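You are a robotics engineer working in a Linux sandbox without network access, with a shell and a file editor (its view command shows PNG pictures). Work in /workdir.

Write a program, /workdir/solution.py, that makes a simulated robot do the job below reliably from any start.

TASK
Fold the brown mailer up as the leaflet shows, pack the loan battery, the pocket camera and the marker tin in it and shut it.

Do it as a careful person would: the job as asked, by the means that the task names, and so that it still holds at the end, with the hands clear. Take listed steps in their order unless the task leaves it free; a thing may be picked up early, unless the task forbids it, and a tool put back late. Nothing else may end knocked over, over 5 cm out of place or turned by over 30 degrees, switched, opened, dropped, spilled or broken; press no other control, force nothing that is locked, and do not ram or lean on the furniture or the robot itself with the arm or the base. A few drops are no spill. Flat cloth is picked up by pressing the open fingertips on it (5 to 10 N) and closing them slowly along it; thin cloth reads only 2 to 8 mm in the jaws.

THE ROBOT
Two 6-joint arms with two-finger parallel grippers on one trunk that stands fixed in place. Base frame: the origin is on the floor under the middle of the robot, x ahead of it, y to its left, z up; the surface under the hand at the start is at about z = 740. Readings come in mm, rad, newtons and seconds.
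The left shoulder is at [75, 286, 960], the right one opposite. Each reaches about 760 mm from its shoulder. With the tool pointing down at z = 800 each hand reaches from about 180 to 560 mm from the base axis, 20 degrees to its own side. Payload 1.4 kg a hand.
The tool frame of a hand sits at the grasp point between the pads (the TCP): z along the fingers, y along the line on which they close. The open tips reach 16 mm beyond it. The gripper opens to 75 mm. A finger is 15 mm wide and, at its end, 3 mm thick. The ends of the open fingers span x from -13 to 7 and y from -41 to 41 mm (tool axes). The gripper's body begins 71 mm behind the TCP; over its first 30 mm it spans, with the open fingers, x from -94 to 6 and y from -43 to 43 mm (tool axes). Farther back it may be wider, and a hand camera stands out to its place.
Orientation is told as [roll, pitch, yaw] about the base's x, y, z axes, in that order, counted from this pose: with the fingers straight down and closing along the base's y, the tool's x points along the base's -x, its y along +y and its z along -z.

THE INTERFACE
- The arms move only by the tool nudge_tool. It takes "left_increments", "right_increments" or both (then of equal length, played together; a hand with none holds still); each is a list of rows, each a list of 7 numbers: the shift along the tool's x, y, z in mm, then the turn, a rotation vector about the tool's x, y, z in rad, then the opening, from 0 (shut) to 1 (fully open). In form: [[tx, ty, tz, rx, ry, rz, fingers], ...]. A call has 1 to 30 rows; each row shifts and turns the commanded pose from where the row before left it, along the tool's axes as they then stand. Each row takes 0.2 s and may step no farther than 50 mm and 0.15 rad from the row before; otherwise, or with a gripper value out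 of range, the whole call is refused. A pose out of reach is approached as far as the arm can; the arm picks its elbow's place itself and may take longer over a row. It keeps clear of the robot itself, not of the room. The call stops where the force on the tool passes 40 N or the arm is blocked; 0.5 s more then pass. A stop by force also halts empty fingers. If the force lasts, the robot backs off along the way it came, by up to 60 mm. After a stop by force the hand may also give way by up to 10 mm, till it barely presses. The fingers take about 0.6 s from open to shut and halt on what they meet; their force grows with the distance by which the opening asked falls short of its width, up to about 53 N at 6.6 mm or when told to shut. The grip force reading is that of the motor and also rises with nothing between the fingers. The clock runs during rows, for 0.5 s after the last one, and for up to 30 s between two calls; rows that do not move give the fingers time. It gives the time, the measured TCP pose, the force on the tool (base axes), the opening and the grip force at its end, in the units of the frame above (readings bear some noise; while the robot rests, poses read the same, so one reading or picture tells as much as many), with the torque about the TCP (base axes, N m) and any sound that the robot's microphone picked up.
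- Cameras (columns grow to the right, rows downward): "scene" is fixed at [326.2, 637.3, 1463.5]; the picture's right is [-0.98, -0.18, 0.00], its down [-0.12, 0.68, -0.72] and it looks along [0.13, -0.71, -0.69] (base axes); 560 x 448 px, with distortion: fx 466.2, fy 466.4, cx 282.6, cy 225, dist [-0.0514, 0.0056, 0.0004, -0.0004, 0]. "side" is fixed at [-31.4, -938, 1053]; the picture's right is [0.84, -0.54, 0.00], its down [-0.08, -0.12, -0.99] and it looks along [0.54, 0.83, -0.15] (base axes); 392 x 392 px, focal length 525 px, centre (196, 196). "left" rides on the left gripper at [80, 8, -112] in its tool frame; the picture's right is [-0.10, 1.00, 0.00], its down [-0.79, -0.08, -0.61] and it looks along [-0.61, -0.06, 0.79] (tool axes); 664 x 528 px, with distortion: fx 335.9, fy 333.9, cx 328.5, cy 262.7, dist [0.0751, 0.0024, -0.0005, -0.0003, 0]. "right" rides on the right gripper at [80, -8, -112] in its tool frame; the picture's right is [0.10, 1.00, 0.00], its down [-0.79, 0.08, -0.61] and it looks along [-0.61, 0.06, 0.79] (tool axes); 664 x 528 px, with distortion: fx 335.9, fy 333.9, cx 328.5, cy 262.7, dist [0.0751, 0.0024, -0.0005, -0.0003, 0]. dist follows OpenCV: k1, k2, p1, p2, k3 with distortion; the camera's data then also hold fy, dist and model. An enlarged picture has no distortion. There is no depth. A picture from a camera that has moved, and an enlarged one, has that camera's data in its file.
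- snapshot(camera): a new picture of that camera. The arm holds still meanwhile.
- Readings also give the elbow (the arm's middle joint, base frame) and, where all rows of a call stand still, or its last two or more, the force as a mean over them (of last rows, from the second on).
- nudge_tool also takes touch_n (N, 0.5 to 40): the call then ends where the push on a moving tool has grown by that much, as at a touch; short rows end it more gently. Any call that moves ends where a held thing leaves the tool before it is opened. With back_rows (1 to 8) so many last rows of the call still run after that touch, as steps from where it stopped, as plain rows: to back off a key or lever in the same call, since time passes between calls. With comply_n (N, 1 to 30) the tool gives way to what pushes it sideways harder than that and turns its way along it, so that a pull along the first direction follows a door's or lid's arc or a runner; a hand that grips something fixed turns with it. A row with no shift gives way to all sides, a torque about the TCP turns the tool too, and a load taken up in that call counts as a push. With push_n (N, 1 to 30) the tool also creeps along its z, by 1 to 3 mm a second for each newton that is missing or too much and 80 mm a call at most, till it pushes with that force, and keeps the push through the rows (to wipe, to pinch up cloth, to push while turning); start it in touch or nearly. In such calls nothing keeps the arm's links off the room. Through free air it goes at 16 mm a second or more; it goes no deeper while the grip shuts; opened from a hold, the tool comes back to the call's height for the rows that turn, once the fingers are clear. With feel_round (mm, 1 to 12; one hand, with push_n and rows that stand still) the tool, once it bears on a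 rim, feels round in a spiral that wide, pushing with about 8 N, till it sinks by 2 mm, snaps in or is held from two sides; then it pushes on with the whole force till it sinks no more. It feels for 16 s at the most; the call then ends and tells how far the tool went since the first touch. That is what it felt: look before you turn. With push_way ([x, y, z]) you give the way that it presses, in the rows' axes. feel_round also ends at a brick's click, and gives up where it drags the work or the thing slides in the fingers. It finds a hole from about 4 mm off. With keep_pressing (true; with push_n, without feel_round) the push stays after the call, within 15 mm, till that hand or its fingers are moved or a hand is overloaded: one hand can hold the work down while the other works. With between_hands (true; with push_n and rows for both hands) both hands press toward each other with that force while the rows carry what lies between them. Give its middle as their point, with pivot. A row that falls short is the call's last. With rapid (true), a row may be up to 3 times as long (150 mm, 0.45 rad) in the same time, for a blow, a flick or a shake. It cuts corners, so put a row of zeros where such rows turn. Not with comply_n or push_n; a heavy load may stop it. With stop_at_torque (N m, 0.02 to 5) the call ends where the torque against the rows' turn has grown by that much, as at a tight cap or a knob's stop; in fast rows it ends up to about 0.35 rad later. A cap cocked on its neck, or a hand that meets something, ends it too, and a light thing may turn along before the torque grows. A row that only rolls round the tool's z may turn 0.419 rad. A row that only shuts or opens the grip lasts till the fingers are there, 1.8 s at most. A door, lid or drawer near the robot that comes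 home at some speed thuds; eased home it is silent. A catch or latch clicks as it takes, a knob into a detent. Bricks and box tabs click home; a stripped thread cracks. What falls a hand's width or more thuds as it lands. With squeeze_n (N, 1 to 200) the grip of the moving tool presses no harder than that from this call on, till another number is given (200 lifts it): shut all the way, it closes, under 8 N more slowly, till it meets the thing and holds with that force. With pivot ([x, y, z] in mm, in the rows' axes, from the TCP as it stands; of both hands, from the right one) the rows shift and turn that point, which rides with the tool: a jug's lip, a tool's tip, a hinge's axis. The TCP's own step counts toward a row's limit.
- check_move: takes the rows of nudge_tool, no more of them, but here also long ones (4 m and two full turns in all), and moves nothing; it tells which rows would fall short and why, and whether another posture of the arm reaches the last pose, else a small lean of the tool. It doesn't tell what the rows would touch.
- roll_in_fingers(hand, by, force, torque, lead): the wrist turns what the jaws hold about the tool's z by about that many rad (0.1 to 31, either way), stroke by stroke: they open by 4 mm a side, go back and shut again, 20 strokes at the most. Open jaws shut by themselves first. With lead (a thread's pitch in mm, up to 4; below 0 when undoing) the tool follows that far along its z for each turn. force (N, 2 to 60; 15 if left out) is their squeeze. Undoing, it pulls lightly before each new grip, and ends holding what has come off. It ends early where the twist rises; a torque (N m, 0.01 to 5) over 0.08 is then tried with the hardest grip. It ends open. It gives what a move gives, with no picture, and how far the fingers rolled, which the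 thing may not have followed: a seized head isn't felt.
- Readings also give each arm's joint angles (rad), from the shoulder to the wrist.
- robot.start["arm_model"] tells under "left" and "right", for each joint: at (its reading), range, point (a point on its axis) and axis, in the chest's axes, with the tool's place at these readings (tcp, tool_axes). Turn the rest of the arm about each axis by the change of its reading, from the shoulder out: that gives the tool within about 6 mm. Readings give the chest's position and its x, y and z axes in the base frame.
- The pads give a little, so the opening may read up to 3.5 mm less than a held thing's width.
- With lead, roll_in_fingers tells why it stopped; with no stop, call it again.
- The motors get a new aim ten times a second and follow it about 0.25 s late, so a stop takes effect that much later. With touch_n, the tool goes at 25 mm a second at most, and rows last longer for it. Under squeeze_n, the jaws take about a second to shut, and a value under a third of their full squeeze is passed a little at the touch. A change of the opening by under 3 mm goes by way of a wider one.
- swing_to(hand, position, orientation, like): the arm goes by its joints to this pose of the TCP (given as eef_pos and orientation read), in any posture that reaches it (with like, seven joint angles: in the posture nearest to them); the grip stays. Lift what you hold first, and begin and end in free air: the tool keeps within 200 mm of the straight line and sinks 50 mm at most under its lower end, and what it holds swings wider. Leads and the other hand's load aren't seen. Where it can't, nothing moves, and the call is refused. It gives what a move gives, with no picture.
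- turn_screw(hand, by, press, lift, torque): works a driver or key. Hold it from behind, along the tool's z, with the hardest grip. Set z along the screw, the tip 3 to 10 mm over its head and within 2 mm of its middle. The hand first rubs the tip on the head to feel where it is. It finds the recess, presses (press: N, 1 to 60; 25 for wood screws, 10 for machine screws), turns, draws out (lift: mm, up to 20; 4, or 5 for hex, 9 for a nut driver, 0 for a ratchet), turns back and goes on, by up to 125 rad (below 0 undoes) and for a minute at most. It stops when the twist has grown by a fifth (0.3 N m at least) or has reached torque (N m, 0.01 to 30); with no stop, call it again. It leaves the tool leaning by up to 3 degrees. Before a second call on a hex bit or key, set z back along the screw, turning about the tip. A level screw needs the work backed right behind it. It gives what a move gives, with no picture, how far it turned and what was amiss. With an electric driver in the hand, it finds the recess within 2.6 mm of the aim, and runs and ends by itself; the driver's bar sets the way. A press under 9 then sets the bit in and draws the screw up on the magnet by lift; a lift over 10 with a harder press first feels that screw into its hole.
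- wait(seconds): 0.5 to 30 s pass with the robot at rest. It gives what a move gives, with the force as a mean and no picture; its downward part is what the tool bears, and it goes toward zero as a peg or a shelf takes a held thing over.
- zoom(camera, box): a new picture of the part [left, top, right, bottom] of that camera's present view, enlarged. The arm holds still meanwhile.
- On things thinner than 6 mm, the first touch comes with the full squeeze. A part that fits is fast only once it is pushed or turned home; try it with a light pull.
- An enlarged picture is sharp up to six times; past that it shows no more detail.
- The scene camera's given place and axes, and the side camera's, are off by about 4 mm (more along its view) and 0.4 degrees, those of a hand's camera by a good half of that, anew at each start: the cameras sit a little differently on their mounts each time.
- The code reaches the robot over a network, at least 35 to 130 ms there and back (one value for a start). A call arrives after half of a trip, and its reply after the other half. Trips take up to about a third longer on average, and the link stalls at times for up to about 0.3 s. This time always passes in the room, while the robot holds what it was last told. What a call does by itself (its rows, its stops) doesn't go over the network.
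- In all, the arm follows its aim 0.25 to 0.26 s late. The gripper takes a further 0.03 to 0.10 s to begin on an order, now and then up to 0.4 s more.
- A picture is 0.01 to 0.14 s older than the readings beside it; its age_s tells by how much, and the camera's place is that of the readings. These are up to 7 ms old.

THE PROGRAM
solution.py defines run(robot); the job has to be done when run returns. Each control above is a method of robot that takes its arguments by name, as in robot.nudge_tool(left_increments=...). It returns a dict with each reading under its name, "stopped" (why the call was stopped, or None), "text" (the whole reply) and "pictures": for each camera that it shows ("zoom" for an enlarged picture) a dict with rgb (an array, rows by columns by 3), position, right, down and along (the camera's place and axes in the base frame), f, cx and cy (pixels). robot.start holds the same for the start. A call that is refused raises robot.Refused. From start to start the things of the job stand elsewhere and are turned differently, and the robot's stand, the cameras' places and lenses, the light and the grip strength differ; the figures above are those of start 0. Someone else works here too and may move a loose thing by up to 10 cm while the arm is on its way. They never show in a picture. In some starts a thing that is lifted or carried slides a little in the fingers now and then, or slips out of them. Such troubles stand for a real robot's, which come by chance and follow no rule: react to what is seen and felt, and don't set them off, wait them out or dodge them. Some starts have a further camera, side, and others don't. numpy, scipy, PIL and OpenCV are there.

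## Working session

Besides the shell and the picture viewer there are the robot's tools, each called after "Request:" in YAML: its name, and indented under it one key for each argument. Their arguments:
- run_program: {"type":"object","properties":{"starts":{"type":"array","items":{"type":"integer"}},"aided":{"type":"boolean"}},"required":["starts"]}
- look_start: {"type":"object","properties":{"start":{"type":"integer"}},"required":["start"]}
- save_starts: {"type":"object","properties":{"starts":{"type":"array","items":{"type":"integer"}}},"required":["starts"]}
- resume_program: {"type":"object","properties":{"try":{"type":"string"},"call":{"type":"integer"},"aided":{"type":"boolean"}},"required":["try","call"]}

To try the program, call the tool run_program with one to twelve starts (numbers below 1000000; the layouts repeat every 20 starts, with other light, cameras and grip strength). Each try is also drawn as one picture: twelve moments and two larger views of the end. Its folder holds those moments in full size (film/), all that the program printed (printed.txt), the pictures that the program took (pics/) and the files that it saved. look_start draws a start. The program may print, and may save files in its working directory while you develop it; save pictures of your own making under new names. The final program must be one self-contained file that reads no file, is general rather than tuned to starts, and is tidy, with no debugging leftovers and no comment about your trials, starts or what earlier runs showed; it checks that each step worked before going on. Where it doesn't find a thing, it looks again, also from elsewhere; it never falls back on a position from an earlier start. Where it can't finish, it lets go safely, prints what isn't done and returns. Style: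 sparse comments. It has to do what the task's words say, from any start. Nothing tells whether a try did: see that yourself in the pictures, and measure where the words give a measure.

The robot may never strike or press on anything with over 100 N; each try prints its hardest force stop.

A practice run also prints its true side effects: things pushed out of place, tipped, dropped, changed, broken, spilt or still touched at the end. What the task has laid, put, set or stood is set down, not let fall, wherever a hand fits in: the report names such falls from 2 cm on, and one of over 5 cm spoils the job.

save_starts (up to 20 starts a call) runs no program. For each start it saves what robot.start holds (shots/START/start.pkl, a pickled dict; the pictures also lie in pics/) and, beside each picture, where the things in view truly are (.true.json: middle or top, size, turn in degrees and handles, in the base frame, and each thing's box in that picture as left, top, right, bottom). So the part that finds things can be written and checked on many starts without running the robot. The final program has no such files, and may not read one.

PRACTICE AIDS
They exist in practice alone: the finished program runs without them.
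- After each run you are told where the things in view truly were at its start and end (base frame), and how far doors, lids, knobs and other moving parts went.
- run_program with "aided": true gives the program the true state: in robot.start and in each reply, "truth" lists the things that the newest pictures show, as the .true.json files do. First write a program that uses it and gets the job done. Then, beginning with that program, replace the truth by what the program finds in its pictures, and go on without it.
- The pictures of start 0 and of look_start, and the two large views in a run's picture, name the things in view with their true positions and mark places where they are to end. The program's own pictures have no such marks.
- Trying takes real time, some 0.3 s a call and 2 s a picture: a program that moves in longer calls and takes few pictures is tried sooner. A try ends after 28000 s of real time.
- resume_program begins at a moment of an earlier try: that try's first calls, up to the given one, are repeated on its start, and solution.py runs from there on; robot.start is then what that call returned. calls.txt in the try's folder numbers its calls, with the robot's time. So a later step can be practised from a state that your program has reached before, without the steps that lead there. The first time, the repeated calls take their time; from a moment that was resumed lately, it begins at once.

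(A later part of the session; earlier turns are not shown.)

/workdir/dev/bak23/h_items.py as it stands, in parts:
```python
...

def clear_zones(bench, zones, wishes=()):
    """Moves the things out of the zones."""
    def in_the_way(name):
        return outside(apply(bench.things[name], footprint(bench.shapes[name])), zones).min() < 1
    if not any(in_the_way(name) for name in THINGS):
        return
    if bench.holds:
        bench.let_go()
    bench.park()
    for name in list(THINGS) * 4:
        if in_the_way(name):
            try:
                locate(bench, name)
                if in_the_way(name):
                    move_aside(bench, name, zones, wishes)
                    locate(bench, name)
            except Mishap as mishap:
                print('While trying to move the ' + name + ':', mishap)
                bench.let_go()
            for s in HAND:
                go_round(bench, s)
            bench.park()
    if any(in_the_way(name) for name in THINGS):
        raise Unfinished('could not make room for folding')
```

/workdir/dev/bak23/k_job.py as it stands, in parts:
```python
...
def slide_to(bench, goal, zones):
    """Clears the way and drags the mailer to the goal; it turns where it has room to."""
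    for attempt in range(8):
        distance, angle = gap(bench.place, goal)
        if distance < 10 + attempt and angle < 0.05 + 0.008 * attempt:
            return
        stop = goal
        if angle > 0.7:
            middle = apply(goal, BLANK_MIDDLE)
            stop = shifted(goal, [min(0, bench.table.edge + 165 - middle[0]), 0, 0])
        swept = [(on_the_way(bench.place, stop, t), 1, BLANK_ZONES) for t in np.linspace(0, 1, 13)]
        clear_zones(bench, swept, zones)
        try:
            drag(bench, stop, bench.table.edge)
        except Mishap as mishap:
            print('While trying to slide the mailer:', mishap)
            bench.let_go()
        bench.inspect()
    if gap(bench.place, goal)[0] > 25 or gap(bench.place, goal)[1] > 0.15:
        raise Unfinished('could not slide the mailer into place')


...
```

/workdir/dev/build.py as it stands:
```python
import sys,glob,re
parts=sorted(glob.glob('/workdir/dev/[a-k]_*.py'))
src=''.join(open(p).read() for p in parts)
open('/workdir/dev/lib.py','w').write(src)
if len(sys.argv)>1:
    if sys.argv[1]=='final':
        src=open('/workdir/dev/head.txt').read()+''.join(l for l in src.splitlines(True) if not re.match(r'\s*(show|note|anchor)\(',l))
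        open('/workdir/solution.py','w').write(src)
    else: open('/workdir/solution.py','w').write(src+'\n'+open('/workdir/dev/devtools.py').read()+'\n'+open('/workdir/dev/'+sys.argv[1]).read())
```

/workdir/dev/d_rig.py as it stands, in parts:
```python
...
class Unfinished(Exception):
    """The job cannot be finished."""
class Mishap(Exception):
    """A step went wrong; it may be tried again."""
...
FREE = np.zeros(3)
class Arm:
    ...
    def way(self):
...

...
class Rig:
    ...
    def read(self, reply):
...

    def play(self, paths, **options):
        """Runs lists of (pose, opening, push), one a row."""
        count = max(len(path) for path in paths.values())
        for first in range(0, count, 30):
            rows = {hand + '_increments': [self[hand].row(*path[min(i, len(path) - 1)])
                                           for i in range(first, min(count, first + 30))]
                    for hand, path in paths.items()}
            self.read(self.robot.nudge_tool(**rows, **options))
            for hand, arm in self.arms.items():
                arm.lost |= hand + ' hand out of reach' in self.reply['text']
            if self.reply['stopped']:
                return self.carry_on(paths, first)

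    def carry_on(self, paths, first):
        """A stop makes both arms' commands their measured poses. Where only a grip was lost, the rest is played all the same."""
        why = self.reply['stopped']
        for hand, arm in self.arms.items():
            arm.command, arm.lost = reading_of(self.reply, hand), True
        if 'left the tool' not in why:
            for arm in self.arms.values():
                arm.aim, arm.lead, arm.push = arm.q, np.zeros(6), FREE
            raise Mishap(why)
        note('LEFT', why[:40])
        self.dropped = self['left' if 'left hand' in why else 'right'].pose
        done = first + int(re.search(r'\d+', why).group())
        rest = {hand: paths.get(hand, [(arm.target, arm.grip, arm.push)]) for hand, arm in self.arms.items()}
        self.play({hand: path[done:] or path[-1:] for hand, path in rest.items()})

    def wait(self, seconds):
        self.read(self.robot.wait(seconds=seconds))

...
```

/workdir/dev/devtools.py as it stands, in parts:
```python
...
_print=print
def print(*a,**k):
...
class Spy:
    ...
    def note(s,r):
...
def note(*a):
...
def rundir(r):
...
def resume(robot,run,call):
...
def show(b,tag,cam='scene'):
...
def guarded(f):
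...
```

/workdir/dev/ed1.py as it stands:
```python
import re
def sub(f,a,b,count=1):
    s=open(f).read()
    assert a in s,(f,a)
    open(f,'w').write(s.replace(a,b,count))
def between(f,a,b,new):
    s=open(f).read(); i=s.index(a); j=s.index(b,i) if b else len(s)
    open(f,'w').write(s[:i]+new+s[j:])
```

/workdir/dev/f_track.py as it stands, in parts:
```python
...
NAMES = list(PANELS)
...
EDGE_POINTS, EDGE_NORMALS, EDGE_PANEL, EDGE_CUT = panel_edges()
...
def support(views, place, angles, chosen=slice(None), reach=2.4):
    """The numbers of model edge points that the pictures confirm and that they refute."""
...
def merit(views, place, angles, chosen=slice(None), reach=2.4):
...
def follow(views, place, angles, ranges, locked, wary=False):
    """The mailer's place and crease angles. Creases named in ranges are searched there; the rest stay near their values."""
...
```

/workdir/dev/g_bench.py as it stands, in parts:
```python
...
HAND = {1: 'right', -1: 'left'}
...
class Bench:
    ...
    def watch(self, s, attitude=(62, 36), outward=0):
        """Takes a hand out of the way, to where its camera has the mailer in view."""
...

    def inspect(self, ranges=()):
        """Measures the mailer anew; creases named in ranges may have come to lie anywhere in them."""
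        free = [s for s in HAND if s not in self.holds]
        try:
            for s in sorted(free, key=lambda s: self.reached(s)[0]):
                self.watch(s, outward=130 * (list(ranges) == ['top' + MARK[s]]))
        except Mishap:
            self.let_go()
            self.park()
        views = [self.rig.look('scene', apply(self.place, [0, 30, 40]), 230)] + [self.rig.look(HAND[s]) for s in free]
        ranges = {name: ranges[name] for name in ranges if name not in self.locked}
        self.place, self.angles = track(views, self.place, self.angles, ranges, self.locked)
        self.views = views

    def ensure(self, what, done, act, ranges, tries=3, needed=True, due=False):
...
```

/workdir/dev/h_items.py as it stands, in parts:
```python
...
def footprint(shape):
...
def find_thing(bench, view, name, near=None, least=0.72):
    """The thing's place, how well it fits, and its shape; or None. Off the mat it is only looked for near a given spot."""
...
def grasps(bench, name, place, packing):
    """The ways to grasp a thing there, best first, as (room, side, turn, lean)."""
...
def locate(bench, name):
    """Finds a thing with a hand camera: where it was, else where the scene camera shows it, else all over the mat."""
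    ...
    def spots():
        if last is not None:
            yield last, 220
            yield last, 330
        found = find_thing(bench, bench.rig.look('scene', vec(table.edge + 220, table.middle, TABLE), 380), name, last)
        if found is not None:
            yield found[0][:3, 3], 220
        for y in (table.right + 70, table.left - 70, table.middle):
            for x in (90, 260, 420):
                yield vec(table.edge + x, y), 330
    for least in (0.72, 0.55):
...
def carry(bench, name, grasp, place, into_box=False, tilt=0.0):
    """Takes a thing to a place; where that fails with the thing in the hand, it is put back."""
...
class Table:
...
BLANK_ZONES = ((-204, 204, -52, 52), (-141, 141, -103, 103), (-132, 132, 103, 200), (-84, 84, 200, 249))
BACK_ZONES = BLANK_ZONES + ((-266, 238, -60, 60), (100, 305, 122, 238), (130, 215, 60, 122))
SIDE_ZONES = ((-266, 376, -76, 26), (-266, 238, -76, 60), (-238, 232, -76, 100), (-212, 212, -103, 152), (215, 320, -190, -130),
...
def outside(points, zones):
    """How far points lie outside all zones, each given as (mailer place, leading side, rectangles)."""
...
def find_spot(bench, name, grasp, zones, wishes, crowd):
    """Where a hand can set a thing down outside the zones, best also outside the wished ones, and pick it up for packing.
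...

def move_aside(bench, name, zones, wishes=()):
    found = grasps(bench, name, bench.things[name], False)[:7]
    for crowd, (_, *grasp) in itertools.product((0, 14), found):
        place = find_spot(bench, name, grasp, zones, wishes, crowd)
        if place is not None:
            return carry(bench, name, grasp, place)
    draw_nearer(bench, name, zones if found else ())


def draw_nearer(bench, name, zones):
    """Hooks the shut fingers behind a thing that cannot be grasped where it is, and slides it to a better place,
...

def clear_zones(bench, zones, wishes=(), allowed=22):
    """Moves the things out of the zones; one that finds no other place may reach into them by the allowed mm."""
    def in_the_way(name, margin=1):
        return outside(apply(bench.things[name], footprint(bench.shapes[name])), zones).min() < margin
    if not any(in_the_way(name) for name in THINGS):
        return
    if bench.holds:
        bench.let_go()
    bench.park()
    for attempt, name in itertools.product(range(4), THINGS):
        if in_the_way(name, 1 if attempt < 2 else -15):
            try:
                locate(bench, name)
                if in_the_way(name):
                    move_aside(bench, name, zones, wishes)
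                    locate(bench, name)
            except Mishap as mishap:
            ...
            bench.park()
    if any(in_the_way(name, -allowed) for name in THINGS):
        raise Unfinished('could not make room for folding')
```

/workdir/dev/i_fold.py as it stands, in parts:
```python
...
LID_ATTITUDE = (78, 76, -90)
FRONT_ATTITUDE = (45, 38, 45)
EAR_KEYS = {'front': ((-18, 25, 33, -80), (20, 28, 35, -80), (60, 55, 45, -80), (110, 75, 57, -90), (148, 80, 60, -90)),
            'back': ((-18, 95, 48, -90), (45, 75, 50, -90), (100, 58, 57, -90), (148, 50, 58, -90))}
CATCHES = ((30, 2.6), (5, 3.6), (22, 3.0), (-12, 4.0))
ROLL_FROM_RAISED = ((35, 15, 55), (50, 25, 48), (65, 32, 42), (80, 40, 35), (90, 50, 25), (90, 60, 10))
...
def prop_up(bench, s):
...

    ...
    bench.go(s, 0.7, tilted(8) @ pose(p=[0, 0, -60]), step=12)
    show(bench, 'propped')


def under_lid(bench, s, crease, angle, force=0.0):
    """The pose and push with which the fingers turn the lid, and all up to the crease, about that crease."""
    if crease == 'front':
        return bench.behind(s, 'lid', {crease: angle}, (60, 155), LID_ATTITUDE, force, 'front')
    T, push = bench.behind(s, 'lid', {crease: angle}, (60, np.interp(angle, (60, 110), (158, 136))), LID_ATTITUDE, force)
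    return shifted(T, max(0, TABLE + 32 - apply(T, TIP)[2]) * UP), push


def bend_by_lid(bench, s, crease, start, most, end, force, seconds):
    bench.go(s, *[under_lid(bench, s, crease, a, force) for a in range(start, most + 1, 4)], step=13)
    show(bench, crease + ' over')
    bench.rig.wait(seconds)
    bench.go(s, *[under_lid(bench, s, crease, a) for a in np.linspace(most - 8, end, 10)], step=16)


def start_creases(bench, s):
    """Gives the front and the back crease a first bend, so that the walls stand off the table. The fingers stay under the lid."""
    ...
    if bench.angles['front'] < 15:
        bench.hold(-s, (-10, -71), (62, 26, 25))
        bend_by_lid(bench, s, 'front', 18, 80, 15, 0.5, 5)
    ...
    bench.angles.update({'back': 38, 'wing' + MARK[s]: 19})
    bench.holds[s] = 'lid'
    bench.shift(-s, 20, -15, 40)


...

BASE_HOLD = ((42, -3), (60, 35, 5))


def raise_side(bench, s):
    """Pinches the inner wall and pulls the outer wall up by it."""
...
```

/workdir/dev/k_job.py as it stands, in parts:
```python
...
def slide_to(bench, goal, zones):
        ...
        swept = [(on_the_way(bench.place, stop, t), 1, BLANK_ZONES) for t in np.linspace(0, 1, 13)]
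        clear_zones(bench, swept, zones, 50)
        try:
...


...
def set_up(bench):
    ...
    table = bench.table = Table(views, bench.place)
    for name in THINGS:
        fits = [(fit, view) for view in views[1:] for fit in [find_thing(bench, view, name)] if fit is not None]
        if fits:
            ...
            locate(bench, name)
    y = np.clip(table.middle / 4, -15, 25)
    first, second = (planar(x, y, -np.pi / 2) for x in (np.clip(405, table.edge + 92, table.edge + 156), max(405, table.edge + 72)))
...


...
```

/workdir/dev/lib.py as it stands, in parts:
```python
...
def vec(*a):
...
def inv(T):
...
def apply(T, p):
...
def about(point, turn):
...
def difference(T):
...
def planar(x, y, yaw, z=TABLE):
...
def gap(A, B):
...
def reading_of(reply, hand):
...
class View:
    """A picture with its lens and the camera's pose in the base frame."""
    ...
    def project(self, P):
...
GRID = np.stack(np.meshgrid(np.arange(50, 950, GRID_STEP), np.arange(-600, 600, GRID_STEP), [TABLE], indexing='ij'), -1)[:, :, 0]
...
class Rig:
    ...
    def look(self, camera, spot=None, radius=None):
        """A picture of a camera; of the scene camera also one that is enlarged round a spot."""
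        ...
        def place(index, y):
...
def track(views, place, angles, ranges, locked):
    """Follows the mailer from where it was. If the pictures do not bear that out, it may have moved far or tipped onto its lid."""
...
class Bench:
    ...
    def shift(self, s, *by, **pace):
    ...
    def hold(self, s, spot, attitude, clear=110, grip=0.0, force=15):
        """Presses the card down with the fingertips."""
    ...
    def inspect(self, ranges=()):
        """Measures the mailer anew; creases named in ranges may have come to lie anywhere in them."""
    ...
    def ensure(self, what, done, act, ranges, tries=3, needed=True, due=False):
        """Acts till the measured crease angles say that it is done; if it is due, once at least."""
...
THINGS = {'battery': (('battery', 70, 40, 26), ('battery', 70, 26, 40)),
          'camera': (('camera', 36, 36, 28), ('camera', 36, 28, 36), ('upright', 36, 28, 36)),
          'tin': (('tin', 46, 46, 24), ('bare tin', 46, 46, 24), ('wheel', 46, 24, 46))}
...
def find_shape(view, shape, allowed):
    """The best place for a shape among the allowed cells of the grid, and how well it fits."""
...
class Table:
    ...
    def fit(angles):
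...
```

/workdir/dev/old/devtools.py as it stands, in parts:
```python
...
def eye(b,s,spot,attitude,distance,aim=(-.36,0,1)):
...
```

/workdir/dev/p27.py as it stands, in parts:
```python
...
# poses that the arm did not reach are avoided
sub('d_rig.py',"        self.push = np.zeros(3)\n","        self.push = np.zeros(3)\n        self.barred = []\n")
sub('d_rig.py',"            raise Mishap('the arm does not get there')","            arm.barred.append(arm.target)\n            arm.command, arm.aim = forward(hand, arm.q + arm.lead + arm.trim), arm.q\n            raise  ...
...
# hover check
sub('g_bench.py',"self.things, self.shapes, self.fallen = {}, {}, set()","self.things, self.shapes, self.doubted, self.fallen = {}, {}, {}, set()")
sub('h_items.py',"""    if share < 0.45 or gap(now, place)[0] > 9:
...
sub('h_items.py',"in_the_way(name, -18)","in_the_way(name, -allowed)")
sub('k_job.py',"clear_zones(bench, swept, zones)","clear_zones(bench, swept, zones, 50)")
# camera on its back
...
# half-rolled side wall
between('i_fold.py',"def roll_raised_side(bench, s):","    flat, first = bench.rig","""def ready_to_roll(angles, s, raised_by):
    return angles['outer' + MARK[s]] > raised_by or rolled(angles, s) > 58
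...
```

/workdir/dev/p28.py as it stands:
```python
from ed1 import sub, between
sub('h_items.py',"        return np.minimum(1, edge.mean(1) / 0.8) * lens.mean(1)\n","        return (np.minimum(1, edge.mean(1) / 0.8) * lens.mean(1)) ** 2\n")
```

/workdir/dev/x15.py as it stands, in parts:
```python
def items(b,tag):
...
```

View /workdir/pics/m.png

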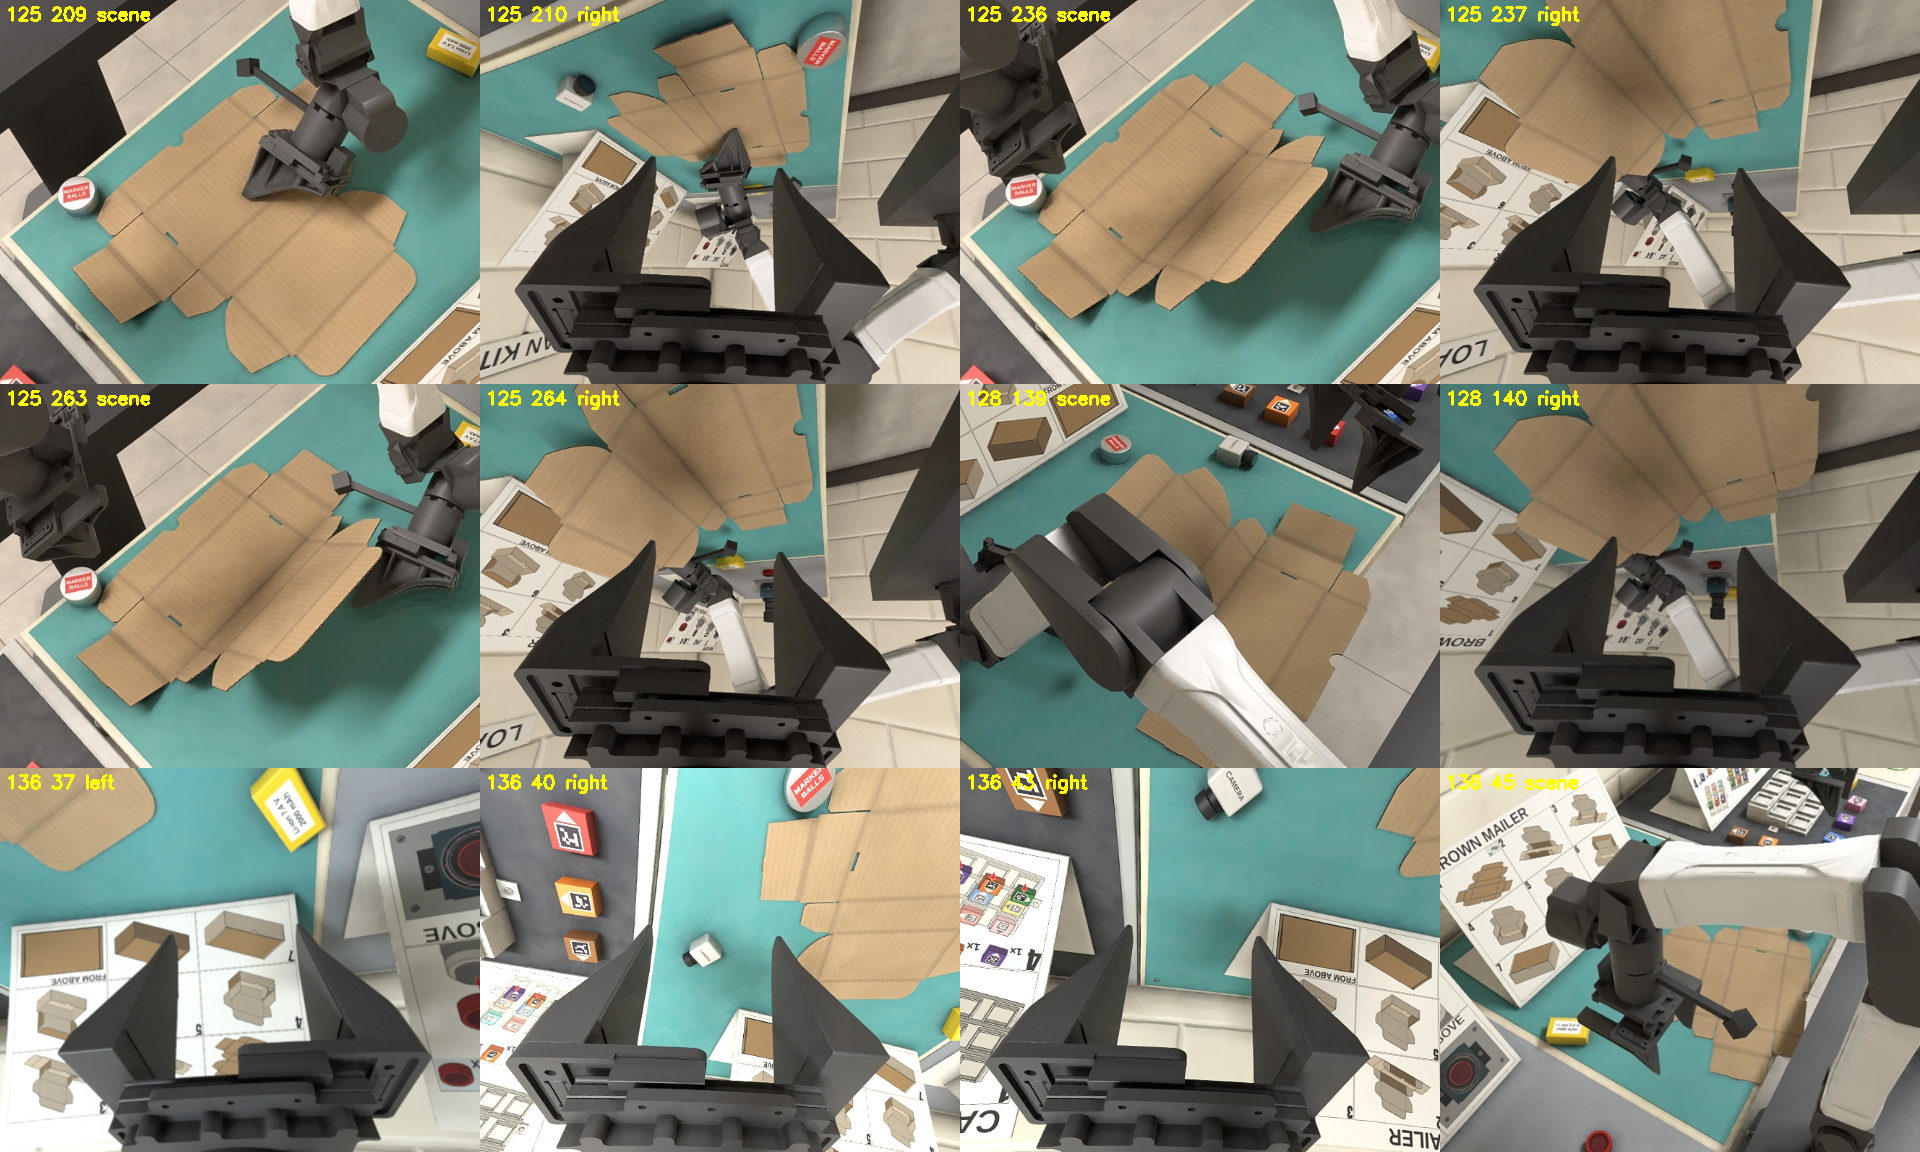

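```bash
cd /workdir/dev; cat > t44.py <<'E'
import pickle,sys
from lib import *
def loadall(f):
    f=open(f,'rb')
    while True:
        try: yield pickle.load(f)
        except EOFError: return
d='/workdir/runs/081_start136/'
V={n:(p,g) for n,p,g in loadall(d+'views.pk')}
cells=GRID[::2,::2]; t=vec(259,-168,764)
for L in loadall(d+'log.pk'):
    if L['n'] not in V or not 30<L['n']<66: continue
    p=dict(L['pic'],rgb=cv2.imdecode(L['pic']['rgb'],1)); v=View(p,None,V[L['n']][1]); v.place=V[L['n']][0]
    uv=v.project(t); 
    pl,sc=find_shape(v,THINGS['tin'][0],np.linalg.norm(cells[...,:2]-t[:2],axis=2)<40)
    print(L['n'],L['cam'],np.round(v.place[:3,3]),np.round(uv),v.rgb.shape[:2],np.round(pl[:2,3]),round(float(sc),2))
E
python3 t44.py; grep -n "def viewpoint" -A32 e_setup.py; grep -n "^def track" -A45 f_track.py; grep table ../runs/081_start136/notes.txt
```

```text
31 scene [ 127.  609. 1502.] [405. 126.] (445, 560) [0. 0.] 0.0
32 scene [ 118.  604. 1502.] [435. 188.] (448, 560) [0. 0.] 0.0
34 left [ 267.  260. 1061.] [-202.  142.] (528, 664) [0. 0.] 0.0
37 left [ 407.  260. 1021.] [-451. -513.] (528, 664) [0. 0.] 0.0
40 right [ 267. -260. 1060.] [457.  23.] (528, 664) [ 259. -169.] 0.71
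43 right [ 408. -262. 1018.] [1106. -512.] (528, 664) [0. 0.] 0.0
45 scene [ 118.  604. 1502.] [427. 179.] (445, 560) [0. 0.] 0.0
47 right [ 311. -249. 1043.] [ 518. -159.] (528, 664) [0. 0.] 0.0
49 right [ 376. -257.  976.] [1106. -512.] (528, 664) [0. 0.] 0.0
51 left [ 218.  156. 1049.] [-451. -513.] (528, 664) [0. 0.] 0.0
53 left [ 307.  272. 1041.] [-342.  -11.] (528, 664) [0. 0.] 0.0
55 left [374. 274. 976.] [-451. -513.] (528, 664) [0. 0.] 0.0
57 right [ 272. -258. 1088.] [496. -10.] (528, 664) [ 257. -168.] 0.17
59 right [ 267. -130.  974.] [ 249. -386.] (528, 664) [0. 0.] 0.0
61 right [ 403. -100.  973.] [1106. -512.] (528, 664) [0. 0.] 0.0
62 scene [ 118.  604. 1502.] [427. 179.] (445, 560) [0. 0.] 0.0
64 right [ 309. -248. 1040.] [ 514. -146.] (528, 664) [0. 0.] 0.0
8:def viewpoint(rig, hand, spot, distance, lean, twist):
9-    """A pose from which the hand camera has a spot in the free part of its picture."""
10-    shoulder = vec(60, 300 * SIDE[hand], 0)
11-    heading = np.degrees(np.arctan2(*(spot - shoulder)[1::-1]))
12-    for more in range(0, 45, 5):
13-        R = leaning(heading, lean + more, twist)
14-        T = pose(R, spot - distance * R @ unit([-0.36, 0, 1]) - R @ rig[hand].mount[:3, 3])
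15-        if rig[hand].solve(T)[1] > 0.12 and T[2, 3] > TABLE + 65 and apply(T, rig[hand].mount[:3, 3])[0] > 205:
16-            return T
17-    return None
18-
19-
20-def take_views(rig, hand, spot, stances):
21-    """Looks at a spot from each (distance, lean, twist) in reach; returns (joint angles, play, view) of each."""
22-    arm, views = rig[hand], []
23-    for stance in stances:
24-        T = viewpoint(rig, hand, spot, *stance)
25-        if T is not None:
26-            rig.play({hand: rig.sweep(hand, T, 1.0) + [(T, 1.0, FREE)]})
27-            rig.settle(hand)
28-            views.append((arm.q, arm.way, rig.look(hand)))
29-    rig.play({hand: rig.sweep(hand, parked(hand))})
30-    return views
31-
32-
33-def add_sightings(rig, hand, views, blank):
34-    for q, play, view in views:
35-        view.place = rig[hand].true(q) @ rig[hand].mount
36-        seen = fit_blank(view, blank)
37-        if seen is not None:
38-            rig.sightings.append((hand, q, play, len(rig.places), *seen))
39-
40-
168:def track(views, place, angles, ranges, locked):
169-    """Follows the mailer from where it was. If the pictures do not bear that out, it may have moved far or tipped onto its lid."""
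170-    def guesses():
171-        yield place, angles, False
172-        yield place, angles, True
173-        for guess in [angles, {**angles, **{name: np.mean(limits) for name, limits in ranges.items()}}][:1 + bool(ranges)]:
174-            if 10 < guess['back'] < 55:
175-                yield place, {**guess, 'base': guess['back']}, False
176-            yield search(views, place, guess), guess, True
177-    fits = []
178-    for start, guess, wary in guesses():
179-        fit = follow(views, start, guess, ranges, locked, wary)
180-        confirmed, refuted = support(views, *fit)
181-        note('support', confirmed, refuted)
182-        fits.append((confirmed - 0.7 * refuted - 6 * len(fits), fit))
183-        if confirmed > 30 + 1.8 * refuted:
184-            break
185-    place, angles = max(fits, key=lambda fit: fit[0])[1]
186-    return place, {name: angles[name] for name in NAMES[1:]}
```

```bash
cd /workdir/dev; cat > p29.py <<'E'
from ed1 import sub, between
sub('d_rig.py',"def play(self, paths, **options):","def play(self, paths, resumed=False, **options):")
sub('d_rig.py',"return self.carry_on(paths, first)","return self.carry_on(paths, first, not resumed and 'touch_n' not in options)")
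between('d_rig.py',"    def carry_on(","    def wait(",'''    def carry_on(self, paths, first, may_resume):
        """A stop makes both arms' commands their measured poses. The rest is played all the same where only a grip was lost,
        and once after a jolt that has left the hands on their way."""
        why = self.reply['stopped']
        for hand, arm in self.arms.items():
            arm.command, arm.lost = reading_of(self.reply, hand), True
        done = first + int((re.findall(r'row (\\d+)', why) or [0])[0])
        paths = {hand: paths.get(hand, [(arm.target, arm.grip, arm.push)]) for hand, arm in self.arms.items()}
        note('STOP', why[:70])
        if 'left the tool' in why:
            self.dropped = self['left' if 'left hand' in why else 'right'].pose
            return self.play({hand: path[done:] or path[-1:] for hand, path in paths.items()})
        rest = {hand: path[max(0, done - 2):] or path[-1:] for hand, path in paths.items()}
        off = max(min(gap(self[hand].pose, T)[0] for T, *_ in path[:3]) for hand, path in rest.items())
        if may_resume and 'force' in why and off < 25:
            return self.play({hand: path[:1] * 3 + path for hand, path in rest.items()}, True)
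        for arm in self.arms.values():
            arm.aim, arm.lead, arm.push = arm.q, np.zeros(6), FREE
        raise Mishap(why)

''')
sub('i_fold.py','''    show(bench, 'propped')

''','''    show(bench, 'propped')
    bench.holds[-s] = 'lid'
    follow_propped(bench)


def follow_propped(bench):
    """The tilted blank is measured only roughly, so its place is changed only if it has clearly slid."""
    place, angles = bench.place, dict(bench.angles)
    bench.inspect()
    note('propped', difference(inv(place) @ bench.place)[[0, 1, 5]] * [1, 1, 57])
    bench.angles = angles
    if gap(place, bench.place)[0] < 13:
        bench.place = place
    if apply(bench.place, [*FRONT_HOLD[0], 0])[0] < bench.table.edge + 14:
        raise Mishap('the blank has slid to the edge')

''')
sub('i_fold.py',"bench.hold(-s, (-10, -71), (62, 26, 25))","bench.hold(-s, *FRONT_HOLD)")
sub('i_fold.py',"BASE_HOLD = ((42, -3), (60, 35, 5))\n\n\n","")
sub('i_fold.py',"FRONT_ATTITUDE = (45, 38, 45)\n","FRONT_ATTITUDE = (45, 38, 45)\nFRONT_HOLD = ((-10, -73), (62, 26, 25))\nBASE_HOLD = ((42, -3), (60, 35, 5))\n")
sub('i_fold.py',"    bench.holds[s] = 'lid'\n    bench.shift(-s, 20","    bench.shift(-s, 20")
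sub('h_items.py',"BACK_ZONES = BLANK_ZONES + ((-266, 238, -60, 60),","BACK_ZONES = BLANK_ZONES + ((-141, 141, -122, -103), (-266, 238, -60, 60),")
sub('h_items.py',"""    for crowd, (_, *grasp) in itertools.product((0, 14), found):
        place = find_spot(bench, name, grasp, zones, wishes, crowd)
        if place is not None:
            return carry(bench, name, grasp, place)
    draw_nearer(bench, name, zones if found else ())
""","""    for crowd in (0, 14):
        if crowd and found and grasps(bench, name, bench.things[name], True) and depth_in(bench, name, zones) < crowd:
            return
        for _, *grasp in found:
            place = find_spot(bench, name, grasp, zones, wishes, crowd)
            if place is not None:
                return carry(bench, name, grasp, place)
    draw_nearer(bench, name, zones if found else ())
""")
sub('h_items.py',"def move_aside(","""def depth_in(bench, name, zones):
    return -outside(apply(bench.things[name], footprint(bench.shapes[name])), zones).min()


def move_aside(""")
sub('h_items.py',"return outside(apply(bench.things[name], footprint(bench.shapes[name])), zones).min() < margin","return depth_in(bench, name, zones) > -margin")
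sub('h_items.py',"def clear_zones(bench, zones, wishes=(), allowed=22):","def clear_zones(bench, zones, wishes=()):")
sub('h_items.py',"may reach into them by the allowed mm.","may reach a little way into them.")
sub('h_items.py',"in_the_way(name, -allowed)","in_the_way(name, -60)")
sub('k_job.py',"clear_zones(bench, swept, zones, 50)","clear_zones(bench, swept, zones)")
sub('h_items.py',"""            for x in (90, 260, 420):
                yield vec(table.edge + x, y), 330""","""            for x, distance in ((80, 210), (260, 330), (420, 330)):
                yield vec(table.edge + x, y), distance""")
between('k_job.py',"    for name in THINGS:\n        fits = [(fit, view)","    y = np.clip(table.middle",'''    unsure = []
    for name in THINGS:
        fits = [(fit, view) for view in views[1:] for fit in [find_thing(bench, view, name, None, 0.5)] if fit is not None]
        share = 0
        if fits:
            bench.things[name], share, bench.shapes[name] = max(fits, key=lambda x: x[0][1] - gap(x[0][0], x[1].place)[0] / 1500)[0]
        unsure += [name] * bool(share < 0.75)
    for name in unsure:
        locate(bench, name)
''')
sub('f_track.py',"""    place, angles = max(fits, key=lambda fit: fit[0])[1]
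""","""    if max(fit[1] for fit in fits) < 3:
        raise Unfinished('the mailer is no longer to be seen')
    place, angles = max(fits, key=lambda fit: fit[0])[2]
""")
sub('f_track.py',"fits.append((confirmed - 0.7 * refuted - 6 * len(fits), fit))","fits.append((confirmed - 0.7 * refuted - 6 * len(fits), confirmed, fit))")
E
python3 p29.py; grep -h support ../runs/081_start{121,124,127,130,134,126,133}/notes.txt | sort -k3 -n | head -3; grep -h "LEFT" ../runs/081_*/notes.txt | head -3
cat > x18.py <<'E'
SHOW=False
def run(robot):
    for r,c in(('81s128',113),('81s125',210)):
        b=pickle.load(open(f'{rundir(r)}/ck_{c}.pkl','rb'))
        if np.linalg.norm(b[1]['reply']['left_eef_pos']-np.array(robot.start['left_eef_pos']))<1.5: break
    b=resume(robot,r,c)
    def f():
        b.ensure('creases', lambda a: a['front'] > 14 and a['back'] > 22, lambda: start_creases(b, b.lead),
                 {'front': (0, 60), 'back': (0, 70), 'wing-': (0, 50), 'top+': (0, 50)}, 2)
    guarded(f)
    print(open('notes.txt').read()) if 0 else _print(open('notes.txt').read())
E
python3 build.py final; python3 lint.py; python3 build.py x18.py; ls ../runs/081_start128/ck_113.pkl
```

```text
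   199 support 100 10
   231 support 140 35
   158 support 146 12
UNUSED global run
2466 lines; longest 136 []
../runs/081_start128/ck_113.pkl
```

Request:
resume_program:
  try: "081_start128"
  call: 113

```text
start 128: the program ran to its end; ended at 263 s after 31 calls; force stops 0; side effects: none; picture: runs/082_start128/film.png
truly, at the start (base frame, mm): brown mailer middle [446.0, 58.0, 741.0], turned -58.0 degrees; loan battery middle [708.0, 207.0, 753.0], turned 13.0 degrees; brown mailer inside top [449.0, 60.0, 742.0], turned -58.0 degrees; pocket camera middle [356.0, -228.0, 754.0], turned -100.0 degrees; marker tin middle [688.0, -151.0, 752.0], turned 161.0 degrees; brown mailer left front ear middle [321.0, 117.0, 741.0], turned to -0.0 degrees (shut 90.0, open 0.0); marker block middle [409.0, -495.0, 752.0], turned 82.0 degrees; brown mailer left outer wall middle [382.0, 162.0, 741.0], turned to -0.0 degrees (shut 90.0, open 0.0); brown mailer left wall top middle [367.0, 186.0, 741.0], turned to -0.0 degrees (shut 90.0, open 0.0); marker block middle [409.0, -595.0, 752.0], turned 6.0 degrees; brown mailer left inner wall middle [352.0, 210.0, 741.0], turned to 0.0 degrees (shut 90.0, open 0.0); brown mailer front wall middle [381.0, 18.0, 741.0], turned to 0.0 degrees (shut 90.0, open 0.0); brown mailer left back ear middle [449.0, 196.0, 741.0], turned to 0.0 degrees (shut 90.0, open 0.0); marker block middle [464.0, -395.0, 752.0], turned 96.0 degrees; marker block middle [409.0, -695.0, 752.0], turned -6.0 degrees; brown mailer back wall middle [511.0, 99.0, 741.0], turned to -0.0 degrees (shut 90.0, open 0.0)
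truly, at the end (base frame, mm): brown mailer middle [399.0, 0.0, 741.0], turned -90.0 degrees; loan battery middle [708.0, 207.0, 753.0], turned 13.0 degrees; brown mailer inside top [403.0, 0.0, 742.0], turned -90.0 degrees; pocket camera middle [539.0, -257.0, 754.0], turned -84.0 degrees; marker tin middle [688.0, -151.0, 752.0], turned 161.0 degrees; brown mailer left lid wing middle [533.0, 105.0, 803.0], turned to 16.8 degrees (shut 90.0, open 0.0); brown mailer lid middle [535.0, -1.0, 798.0], turned to 0.7 degrees (shut 90.0, open 0.0); brown mailer left back ear middle [471.0, 115.0, 755.0], turned to 0.1 degrees (shut 90.0, open 0.0); brown mailer tuck flap middle [595.0, -1.0, 839.0], turned to -0.0 degrees (shut 90.0, open 0.0); brown mailer back wall middle [472.0, -1.0, 755.0], turned to 33.6 degrees (shut 90.0, open 0.0); brown mailer left outer wall middle [399.0, 122.0, 741.0], turned to 0.3 degrees (shut 90.0, open 0.0); brown mailer right front ear middle [328.0, -116.0, 754.0], turned to 1.2 degrees (shut 90.0, open 0.0); brown mailer left wall top middle [400.0, 150.0, 741.0], turned to 0.1 degrees (shut 90.0, open 0.0); brown mailer right lid wing middle [536.0, -107.0, 799.0], turned to 0.1 degrees (shut 90.0, open 0.0); brown mailer left inner wall middle [400.0, 178.0, 742.0], turned to 0.3 degrees (shut 90.0, open 0.0); brown mailer right inner wall middle [399.0, -175.0, 755.0], turned to 4.7 degrees (shut 90.0, open 0.0)
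truly, parts that move: brown mailer left front ear turns from 90 (shut) to 0 (open) degrees: -0 at the start, -0 to 1.2 on the way, 1.2 at the end; brown mailer left outer wall turns from 90 (shut) to 0 (open) degrees: -0 at the start, -0.6 to 0.7 on the way, 0.3 at the end; brown mailer left wall top turns from 90 (shut) to 0 (open) degrees: -0 at the start, -0.1 to 0.1 on the way, 0.1 at the end; brown mailer left inner wall turns from 90 (shut) to 0 (open) degrees: 0 at the start, 0 to 0.3 on the way, 0.3 at the end; brown mailer front wall turns from 90 (shut) to 0 (open) degrees: 0 at the start, 0 to 73.2 on the way, 32.2 at the end; brown mailer left back ear turns from 90 (shut) to 0 (open) degrees: 0 at the start, 0 to 0.1 on the way, 0.1 at the end; brown mailer back wall turns from 90 (shut) to 0 (open) degrees: -0 at the start, -0.7 to 70.9 on the way, 33.6 at the end; brown mailer left lid wing turns from 90 (shut) to 0 (open) degrees: 0 at the start, 0 to 37.4 on the way, 16.8 at the end
END t 262.3 calls 144 cpu 4
   114 STEP creases
   127 support 58 135
   127 support 58 135
   127 support 65 131
  127 SEE B=15 fe+=10 t+=27 o-=55 [403.5   7.8 -90.7]
   127 propped [-4.2  2.3 -1. ]
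   130 hold 1 [ 2.2 -4.1 -2.7]
   137 hold 1 [ 3.  -1.6 -3. ]
   144 support 150 50
  144 SEE F=32 B=34 fe+=0 o-=0 w-=19 [396.   -1.8 -90.1]
END t 262.3 calls 144 cpu 4
```

```bash
cd /workdir/dev; sed -n '/^def follow/,/^def track/p' f_track.py; grep -n "^def stacked" -A12 b_model.py; grep -n "^def panel_frames" -A16 b_model.py; cat > t45.py <<'E'
import pickle,sys
import lib
from lib import *
np.set_printoptions(precision=1,suppress=True,linewidth=200)
lib.note=lambda *a:print('    ',*a)
def loadall(f):
    f=open(f,'rb')
    while True:
        try: yield pickle.load(f)
        except EOFError: return
d='/workdir/runs/082_start128/'
V={n:(p,g) for n,p,g in loadall(d+'views.pk')}
L={x['n']:x for x in loadall(d+'log.pk')}
T=next(loadall(d+'tracks.pk')); views=[]
for n in T['ns']:
    p=dict(L[n]['pic'],rgb=cv2.imdecode(L[n]['pic']['rgb'],1)); v=View(p,None,V[n][1]); v.place=V[n][0]; views.append(v)
if __name__=='__main__':
    cv2.imwrite('/workdir/pics/m.png',np.hstack([cv2.resize(np.uint8(v.rgb.clip(0,255))[...,::-1],(600,480)) for v in views]))
    for dv,yaw in ((0,0),(28,-4.5),(53,-5.6)):
        p,a=track(views,T['place']@planar(0,dv,np.radians(yaw),0),T['angles'],{},[])
        print(dv,difference(inv(T['place'])@p)[[0,1,5]]*[1,1,57])
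E
python3 t45.py
```

```text
def follow(views, place, angles, ranges, locked, wary=False):
    """The mailer's place and crease angles. Creases named in ranges are searched there; the rest stay near their values."""
    sure = ~CARRIES[[NAMES.index(name) for name in ranges if wary]].any(0)[EDGE_PANEL]
    place, angles = refine(views, place, angles, {}, (30, 20, 12, 8, 5), sure)
    loose = {name: 3.0 for name in NAMES[1:] if abs(angles[name]) > 1 and name not in locked}
    for name, limits in ranges.items():
        angles, loose[name] = {**angles, name: scan(views, place, angles, name, *limits)[0]}, 8.0
    place, angles = refine(views, place, angles, loose, (8, 5, 3, 2.4))
    doubted = {}
    for name in [name for name in NAMES[1:] if name not in locked and 'inner' not in name]:
        confirmed, refuted = support(views, place, angles, CARRIES[NAMES.index(name), EDGE_PANEL], 3)
        if refuted > 3 + 0.4 * confirmed:
            angle, gain = scan(views, place, angles, name, lowest(name), 150)
            if gain > 7 + abs(angle - angles[name]) / 8:
                angles, doubted[name] = {**angles, name: angle}, 8.0
    return refine(views, place, angles, {**loose, **doubted}, (8, 5, 3, 2.4) if doubted else (2.4,))


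def track(views, place, angles, ranges, locked):
42:def panel_frames(angles):
43-    """Where each panel lies in the mailer frame, given the crease angles in degrees."""
44-    frames = {}
45-    for name, (parent, at, axis, _) in PANELS.items():
46-        frames[name] = frames.get(parent, np.eye(4)) @ about(at, axis * np.radians(angles.get(name, 0)))
47-    return frames
48-
49-
50-def edge_samples(outline, step):
51-    points, normals = [], []
52-    for a, b in zip(outline, np.roll(outline, -1, 0)):
53-        length = np.linalg.norm(b - a)
54-        if length > 8:
55-            d = (b - a) / length
56-            n = max(1, int((length - 5) / step))
57-            for t in 2.5 + (np.arange(n) + 0.5) / n * (length - 5):
58-                points.append([*(a + d * t), 0])
     support 61 130
     support 61 130
     support 50 141
0 [-3.9  2.2 -0.7]
     support 40 189
     support 40 189
     support 31 167
28 [ -5.3  37.8 -13.6]
     support 33 191
     support 33 191
     support 60 136
53 [-4.1  2.2 -0.9]
```

View /workdir/pics/m.png

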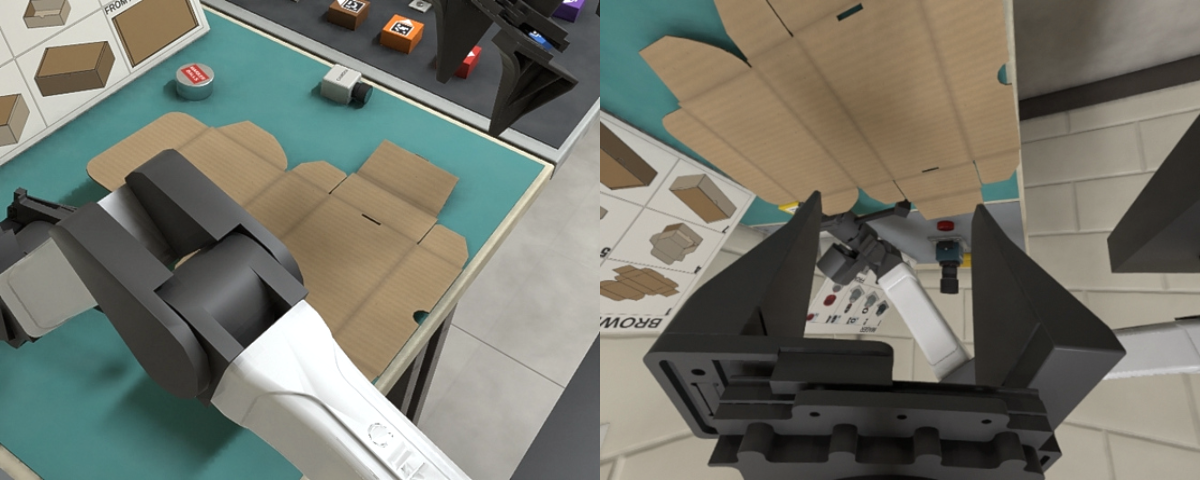

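```bash
cd /workdir/dev; cat > p30.py <<'E'
from ed1 import sub, between
sub('b_model.py','''given the crease angles in degrees."""
    frames = {}
''','''given the crease angles, and any tilt about the front edge, in degrees."""
    frames, ground = {}, about(vec(0, -103, 0), vec(np.radians(angles['tilt']), 0, 0)) if 'tilt' in angles else np.eye(4)
''')
sub('b_model.py',"frames.get(parent, np.eye(4))","frames.get(parent, ground)")
E
python3 p30.py; python3 build.py; sed -n '/^def search/,/^def follow/p' f_track.py; cat > t46.py <<'E'
from t45 import *
for tilt in (7,10,13,16):
    print('tilt',tilt); f=follow(views,T['place'],{**T['angles'],'tilt':tilt},{},[]); print(support(views,*f),difference(inv(T['place'])@f[0])[[0,1,5]]*[1,1,57],{k:round(v) for k,v in f[1].items() if abs(v)>2})
for tilt in (10,13):
  for dv,yaw in ((28,-4.5),(40,5),(53,-5.6),(70,0)):
    p,a=track(views,T['place']@planar(0,dv,np.radians(yaw),0),{**T['angles'],'tilt':tilt},{},[])
    print(tilt,dv,difference(inv(T['place'])@p)[[0,1,5]]*[1,1,57])
E
python3 t46.py
```

```text
def search(views, place, angles):
    """The place near a poor guess at which the most of the mailer falls on card."""
    points = np.vstack([apply(F, EDGE_POINTS[EDGE_PANEL == i][::4] - 4 * EDGE_NORMALS[EDGE_PANEL == i][::4])
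                        for i, F in enumerate(panel_frames(angles).values())])
    shifts = np.stack(np.meshgrid(*[np.arange(-120, 121, 8.0)] * 2, [0]), -1).reshape(-1, 3)
    maps = [edge_layers(view)[..., 2] - 2 * edge_layers(view)[..., 3] for view in views]
    best = (-np.inf, place)
    for yaw in np.radians(np.arange(-60, 61, 5)):
        turned = about(apply(place, points.mean(0)), yaw * UP) @ place
        P = apply(turned, points) + shifts[:, None]
        scores = sum(cv2.remap(m, np.float32(view.project(P)), None, cv2.INTER_NEAREST).mean(1) for m, view in zip(maps, views))
        scores = scores - np.linalg.norm(shifts, axis=1) / 2000 - abs(yaw) / 20
        best = max(best, (scores.max(), shifted(turned, shifts[scores.argmax()])), key=lambda x: x[0])
    return best[1]


def merit(views, place, angles, chosen=slice(None), reach=2.4):
    return np.dot(support(views, place, angles, chosen, reach), (1, -0.7))


def scan(views, place, angles, name, low, high):
    """The angle of a crease that fits the pictures best, and by how much it beats the present one."""
    chosen = CARRIES[NAMES.index(name), EDGE_PANEL] if 'outer' not in name or high > 40 else EDGE_PANEL == NAMES.index(name)
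    tries = np.r_[angles[name], np.arange(low, high + 1, 5.0)]
    scores = [merit(views, place, {**angles, name: a}, chosen, 4) - abs(a - angles[name]) / 30 for a in tries]
    return tries[np.argmax(scores)], max(scores) - scores[0]


def follow(views, place, angles, ranges, locked, wary=False):
tilt 7
(np.int64(57), np.int64(151)) [-18.    7.3  -3.6] {'top+': 25, 'wing+': -9, 'outer-': 55, 'tilt': 7}
tilt 10
(np.int64(40), np.int64(111)) [-19.5 -11.8   2.6] {'tuck': 18, 'top+': 24, 'outer-': 65, 'tilt': 10}
tilt 13
(np.int64(36), np.int64(104)) [-23.6 -23.    5.9] {'top+': 23, 'outer-': 65, 'tilt': 13}
tilt 16
(np.int64(37), np.int64(99)) [-11.8 -12.5   4.1] {'tuck': -25, 'outer-': 65, 'tilt': 16}
     support 35 110
     support 35 110
     support 42 104
10 28 [-21.8  -5.9   0.3]
     support 20 191
     support 20 191
     support 44 107
10 40 [-21.9  -6.3   0.8]
     support 15 172
     support 15 172
     support 40 104
10 53 [-20.4  -9.8   1.7]
     support 13 187
     support 13 187
     support 39 112
10 70 [-19.8 -11.4   2.4]
     support 18 122
     support 18 122
     support 36 104
13 28 [-23.7 -23.    5.8]
     support 1 199
     support 1 199
     support 37 101
13 40 [-23.5 -23.1   5.9]
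     support 11 158
     support 11 158
     support 35 105
13 53 [-23.7 -23.    5.9]
     support 11 158
     support 11 158
     support 37 102
13 70 [-23.8 -22.8   5.8]
```

```bash
cd /workdir/dev; cat > p31.py <<'E'
from ed1 import sub, between
sub('b_model.py','''given the crease angles, and any tilt about the front edge, in degrees."""
    frames, ground = {}, about(vec(0, -103, 0), vec(np.radians(angles['tilt']), 0, 0)) if 'tilt' in angles else np.eye(4)
''','''given the crease angles in degrees."""
    frames = {}
''')
sub('b_model.py',"frames.get(parent, ground)","frames.get(parent, np.eye(4))")
open('f_track.py','a').write('''

def slid_to(views, place, angles):
    """The place of a propped-up blank, judged by its front edge alone, which lies on the table; the old one unless clearly wrong."""
    front = np.isin(EDGE_PANEL, [i for i, name in enumerate(NAMES) if 'front' in name])
    slides = np.array(list(itertools.product((-14, 0, 14), range(-72, 19, 6), np.radians(range(-9, 10, 3)))))
    scores = np.array([merit(views, place @ planar(*slide, 0), angles, front, 6) for slide in slides])
    note('slid', slides[scores.argmax()] * [1, 1, 57], scores.max(), scores[abs(slides[:, 1]) < 13].max())
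    if scores.max() < max(12, scores[abs(slides[:, 1]) < 13].max() + 12):
        return place
    return place @ planar(*np.average(slides, 0, np.exp((scores - scores.max()) / 3)), 0)
''')
between('i_fold.py',"    bench.holds[-s] = 'lid'\n    follow_propped","    if apply(bench.place, [*FRONT_HOLD",'''    bench.holds[-s] = 'lid'
    bench.watch(s)
    bench.place = slid_to(bench.pictures([s]), bench.place, bench.angles)
''')
sub('g_bench.py',"views = [self.rig.look('scene', apply(self.place, [0, 30, 40]), 230)] + [self.rig.look(HAND[s]) for s in free]\n","self.views = self.pictures(free)\n")
sub('g_bench.py',"track(views, self.place, self.angles, ranges, self.locked)\n        self.views = views\n","track(self.views, self.place, self.angles, ranges, self.locked)\n")
sub('g_bench.py',"    def inspect(self","""    def pictures(self, sides):
        return [self.rig.look('scene', apply(self.place, [0, 30, 40]), 230)] + [self.rig.look(HAND[s]) for s in sides]

    def inspect(self""")
E
python3 p31.py; python3 build.py final; python3 lint.py; cat > t46.py <<'E'
from t45 import *
import time
for du,dv,yaw in ((0,0,0),(-8,28,-4.5),(-12,53,-5.6)):
    t=time.time(); p=slid_to(views,T['place']@planar(du,dv,np.radians(yaw),0),T['angles'])
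    print(dv,difference(inv(T['place'])@p)[[0,1,5]]*[1,1,57],round(time.time()-t,1))
E
timeout 50 python3 t46.py
```

```text
UNUSED global run
2470 lines; longest 136 []
     slid [-14. -24.   9.] 4.6 2.5
0 [0. 0. 0.] 0.8
     slid [ 14. -36.   9.] 1.1000000000000003 -23.0
28 [-8.  28.  -4.5] 0.9
     slid [ 14. -66.   9.] 2.5 -37.8
53 [-12.   53.   -5.6] 0.8
```

```bash
cd /workdir/dev; cat > t47.py <<'E'
from t45 import *
res=[]
for roll in (0,4,7,10,13):
  for pitch in (0,3,6,9):
    G=about(vec(148,-103,0),np.radians([pitch,roll,0]))
    best=max((merit(views,T['place']@planar(u,v,y,0)@G,T['angles'],slice(None),5),u,v,round(y*57)) for u in(-8,0,8) for v in(-12,-6,0,6,12) for y in(-.04,0,.04))
    print(roll,pitch,np.round(best))
E
timeout 50 python3 t47.py
```

```text
0 0 [-78.   0.  -6.   2.]
0 3 [-71.  -8.   6.  -2.]
0 6 [-36.  -8.   6.  -2.]
0 9 [-44.  -8. -12.   2.]
4 0 [-74.   0.  -6.   2.]
4 3 [-50.   0.  -6.   2.]
4 6 [11. -8.  0.  0.]
4 9 [-18.  -8.  -6.   2.]
7 0 [-66.   0.  -6.   2.]
7 3 [-1.  0.  6. -2.]
7 6 [52. -8. -6.  0.]
7 9 [ 5. -8. -6.  2.]
10 0 [-27.   8.  12.  -2.]
10 3 [54.  0.  0.  0.]
10 6 [100.  -8.  -6.   2.]
10 9 [-21.  -8.  -6.   2.]
13 0 [12.  8. 12. -2.]
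13 3 [83.  0. -6.  2.]
13 6 [ 52.  -8. -12.   2.]
13 9 [-28.  -8.  -6.   2.]
```

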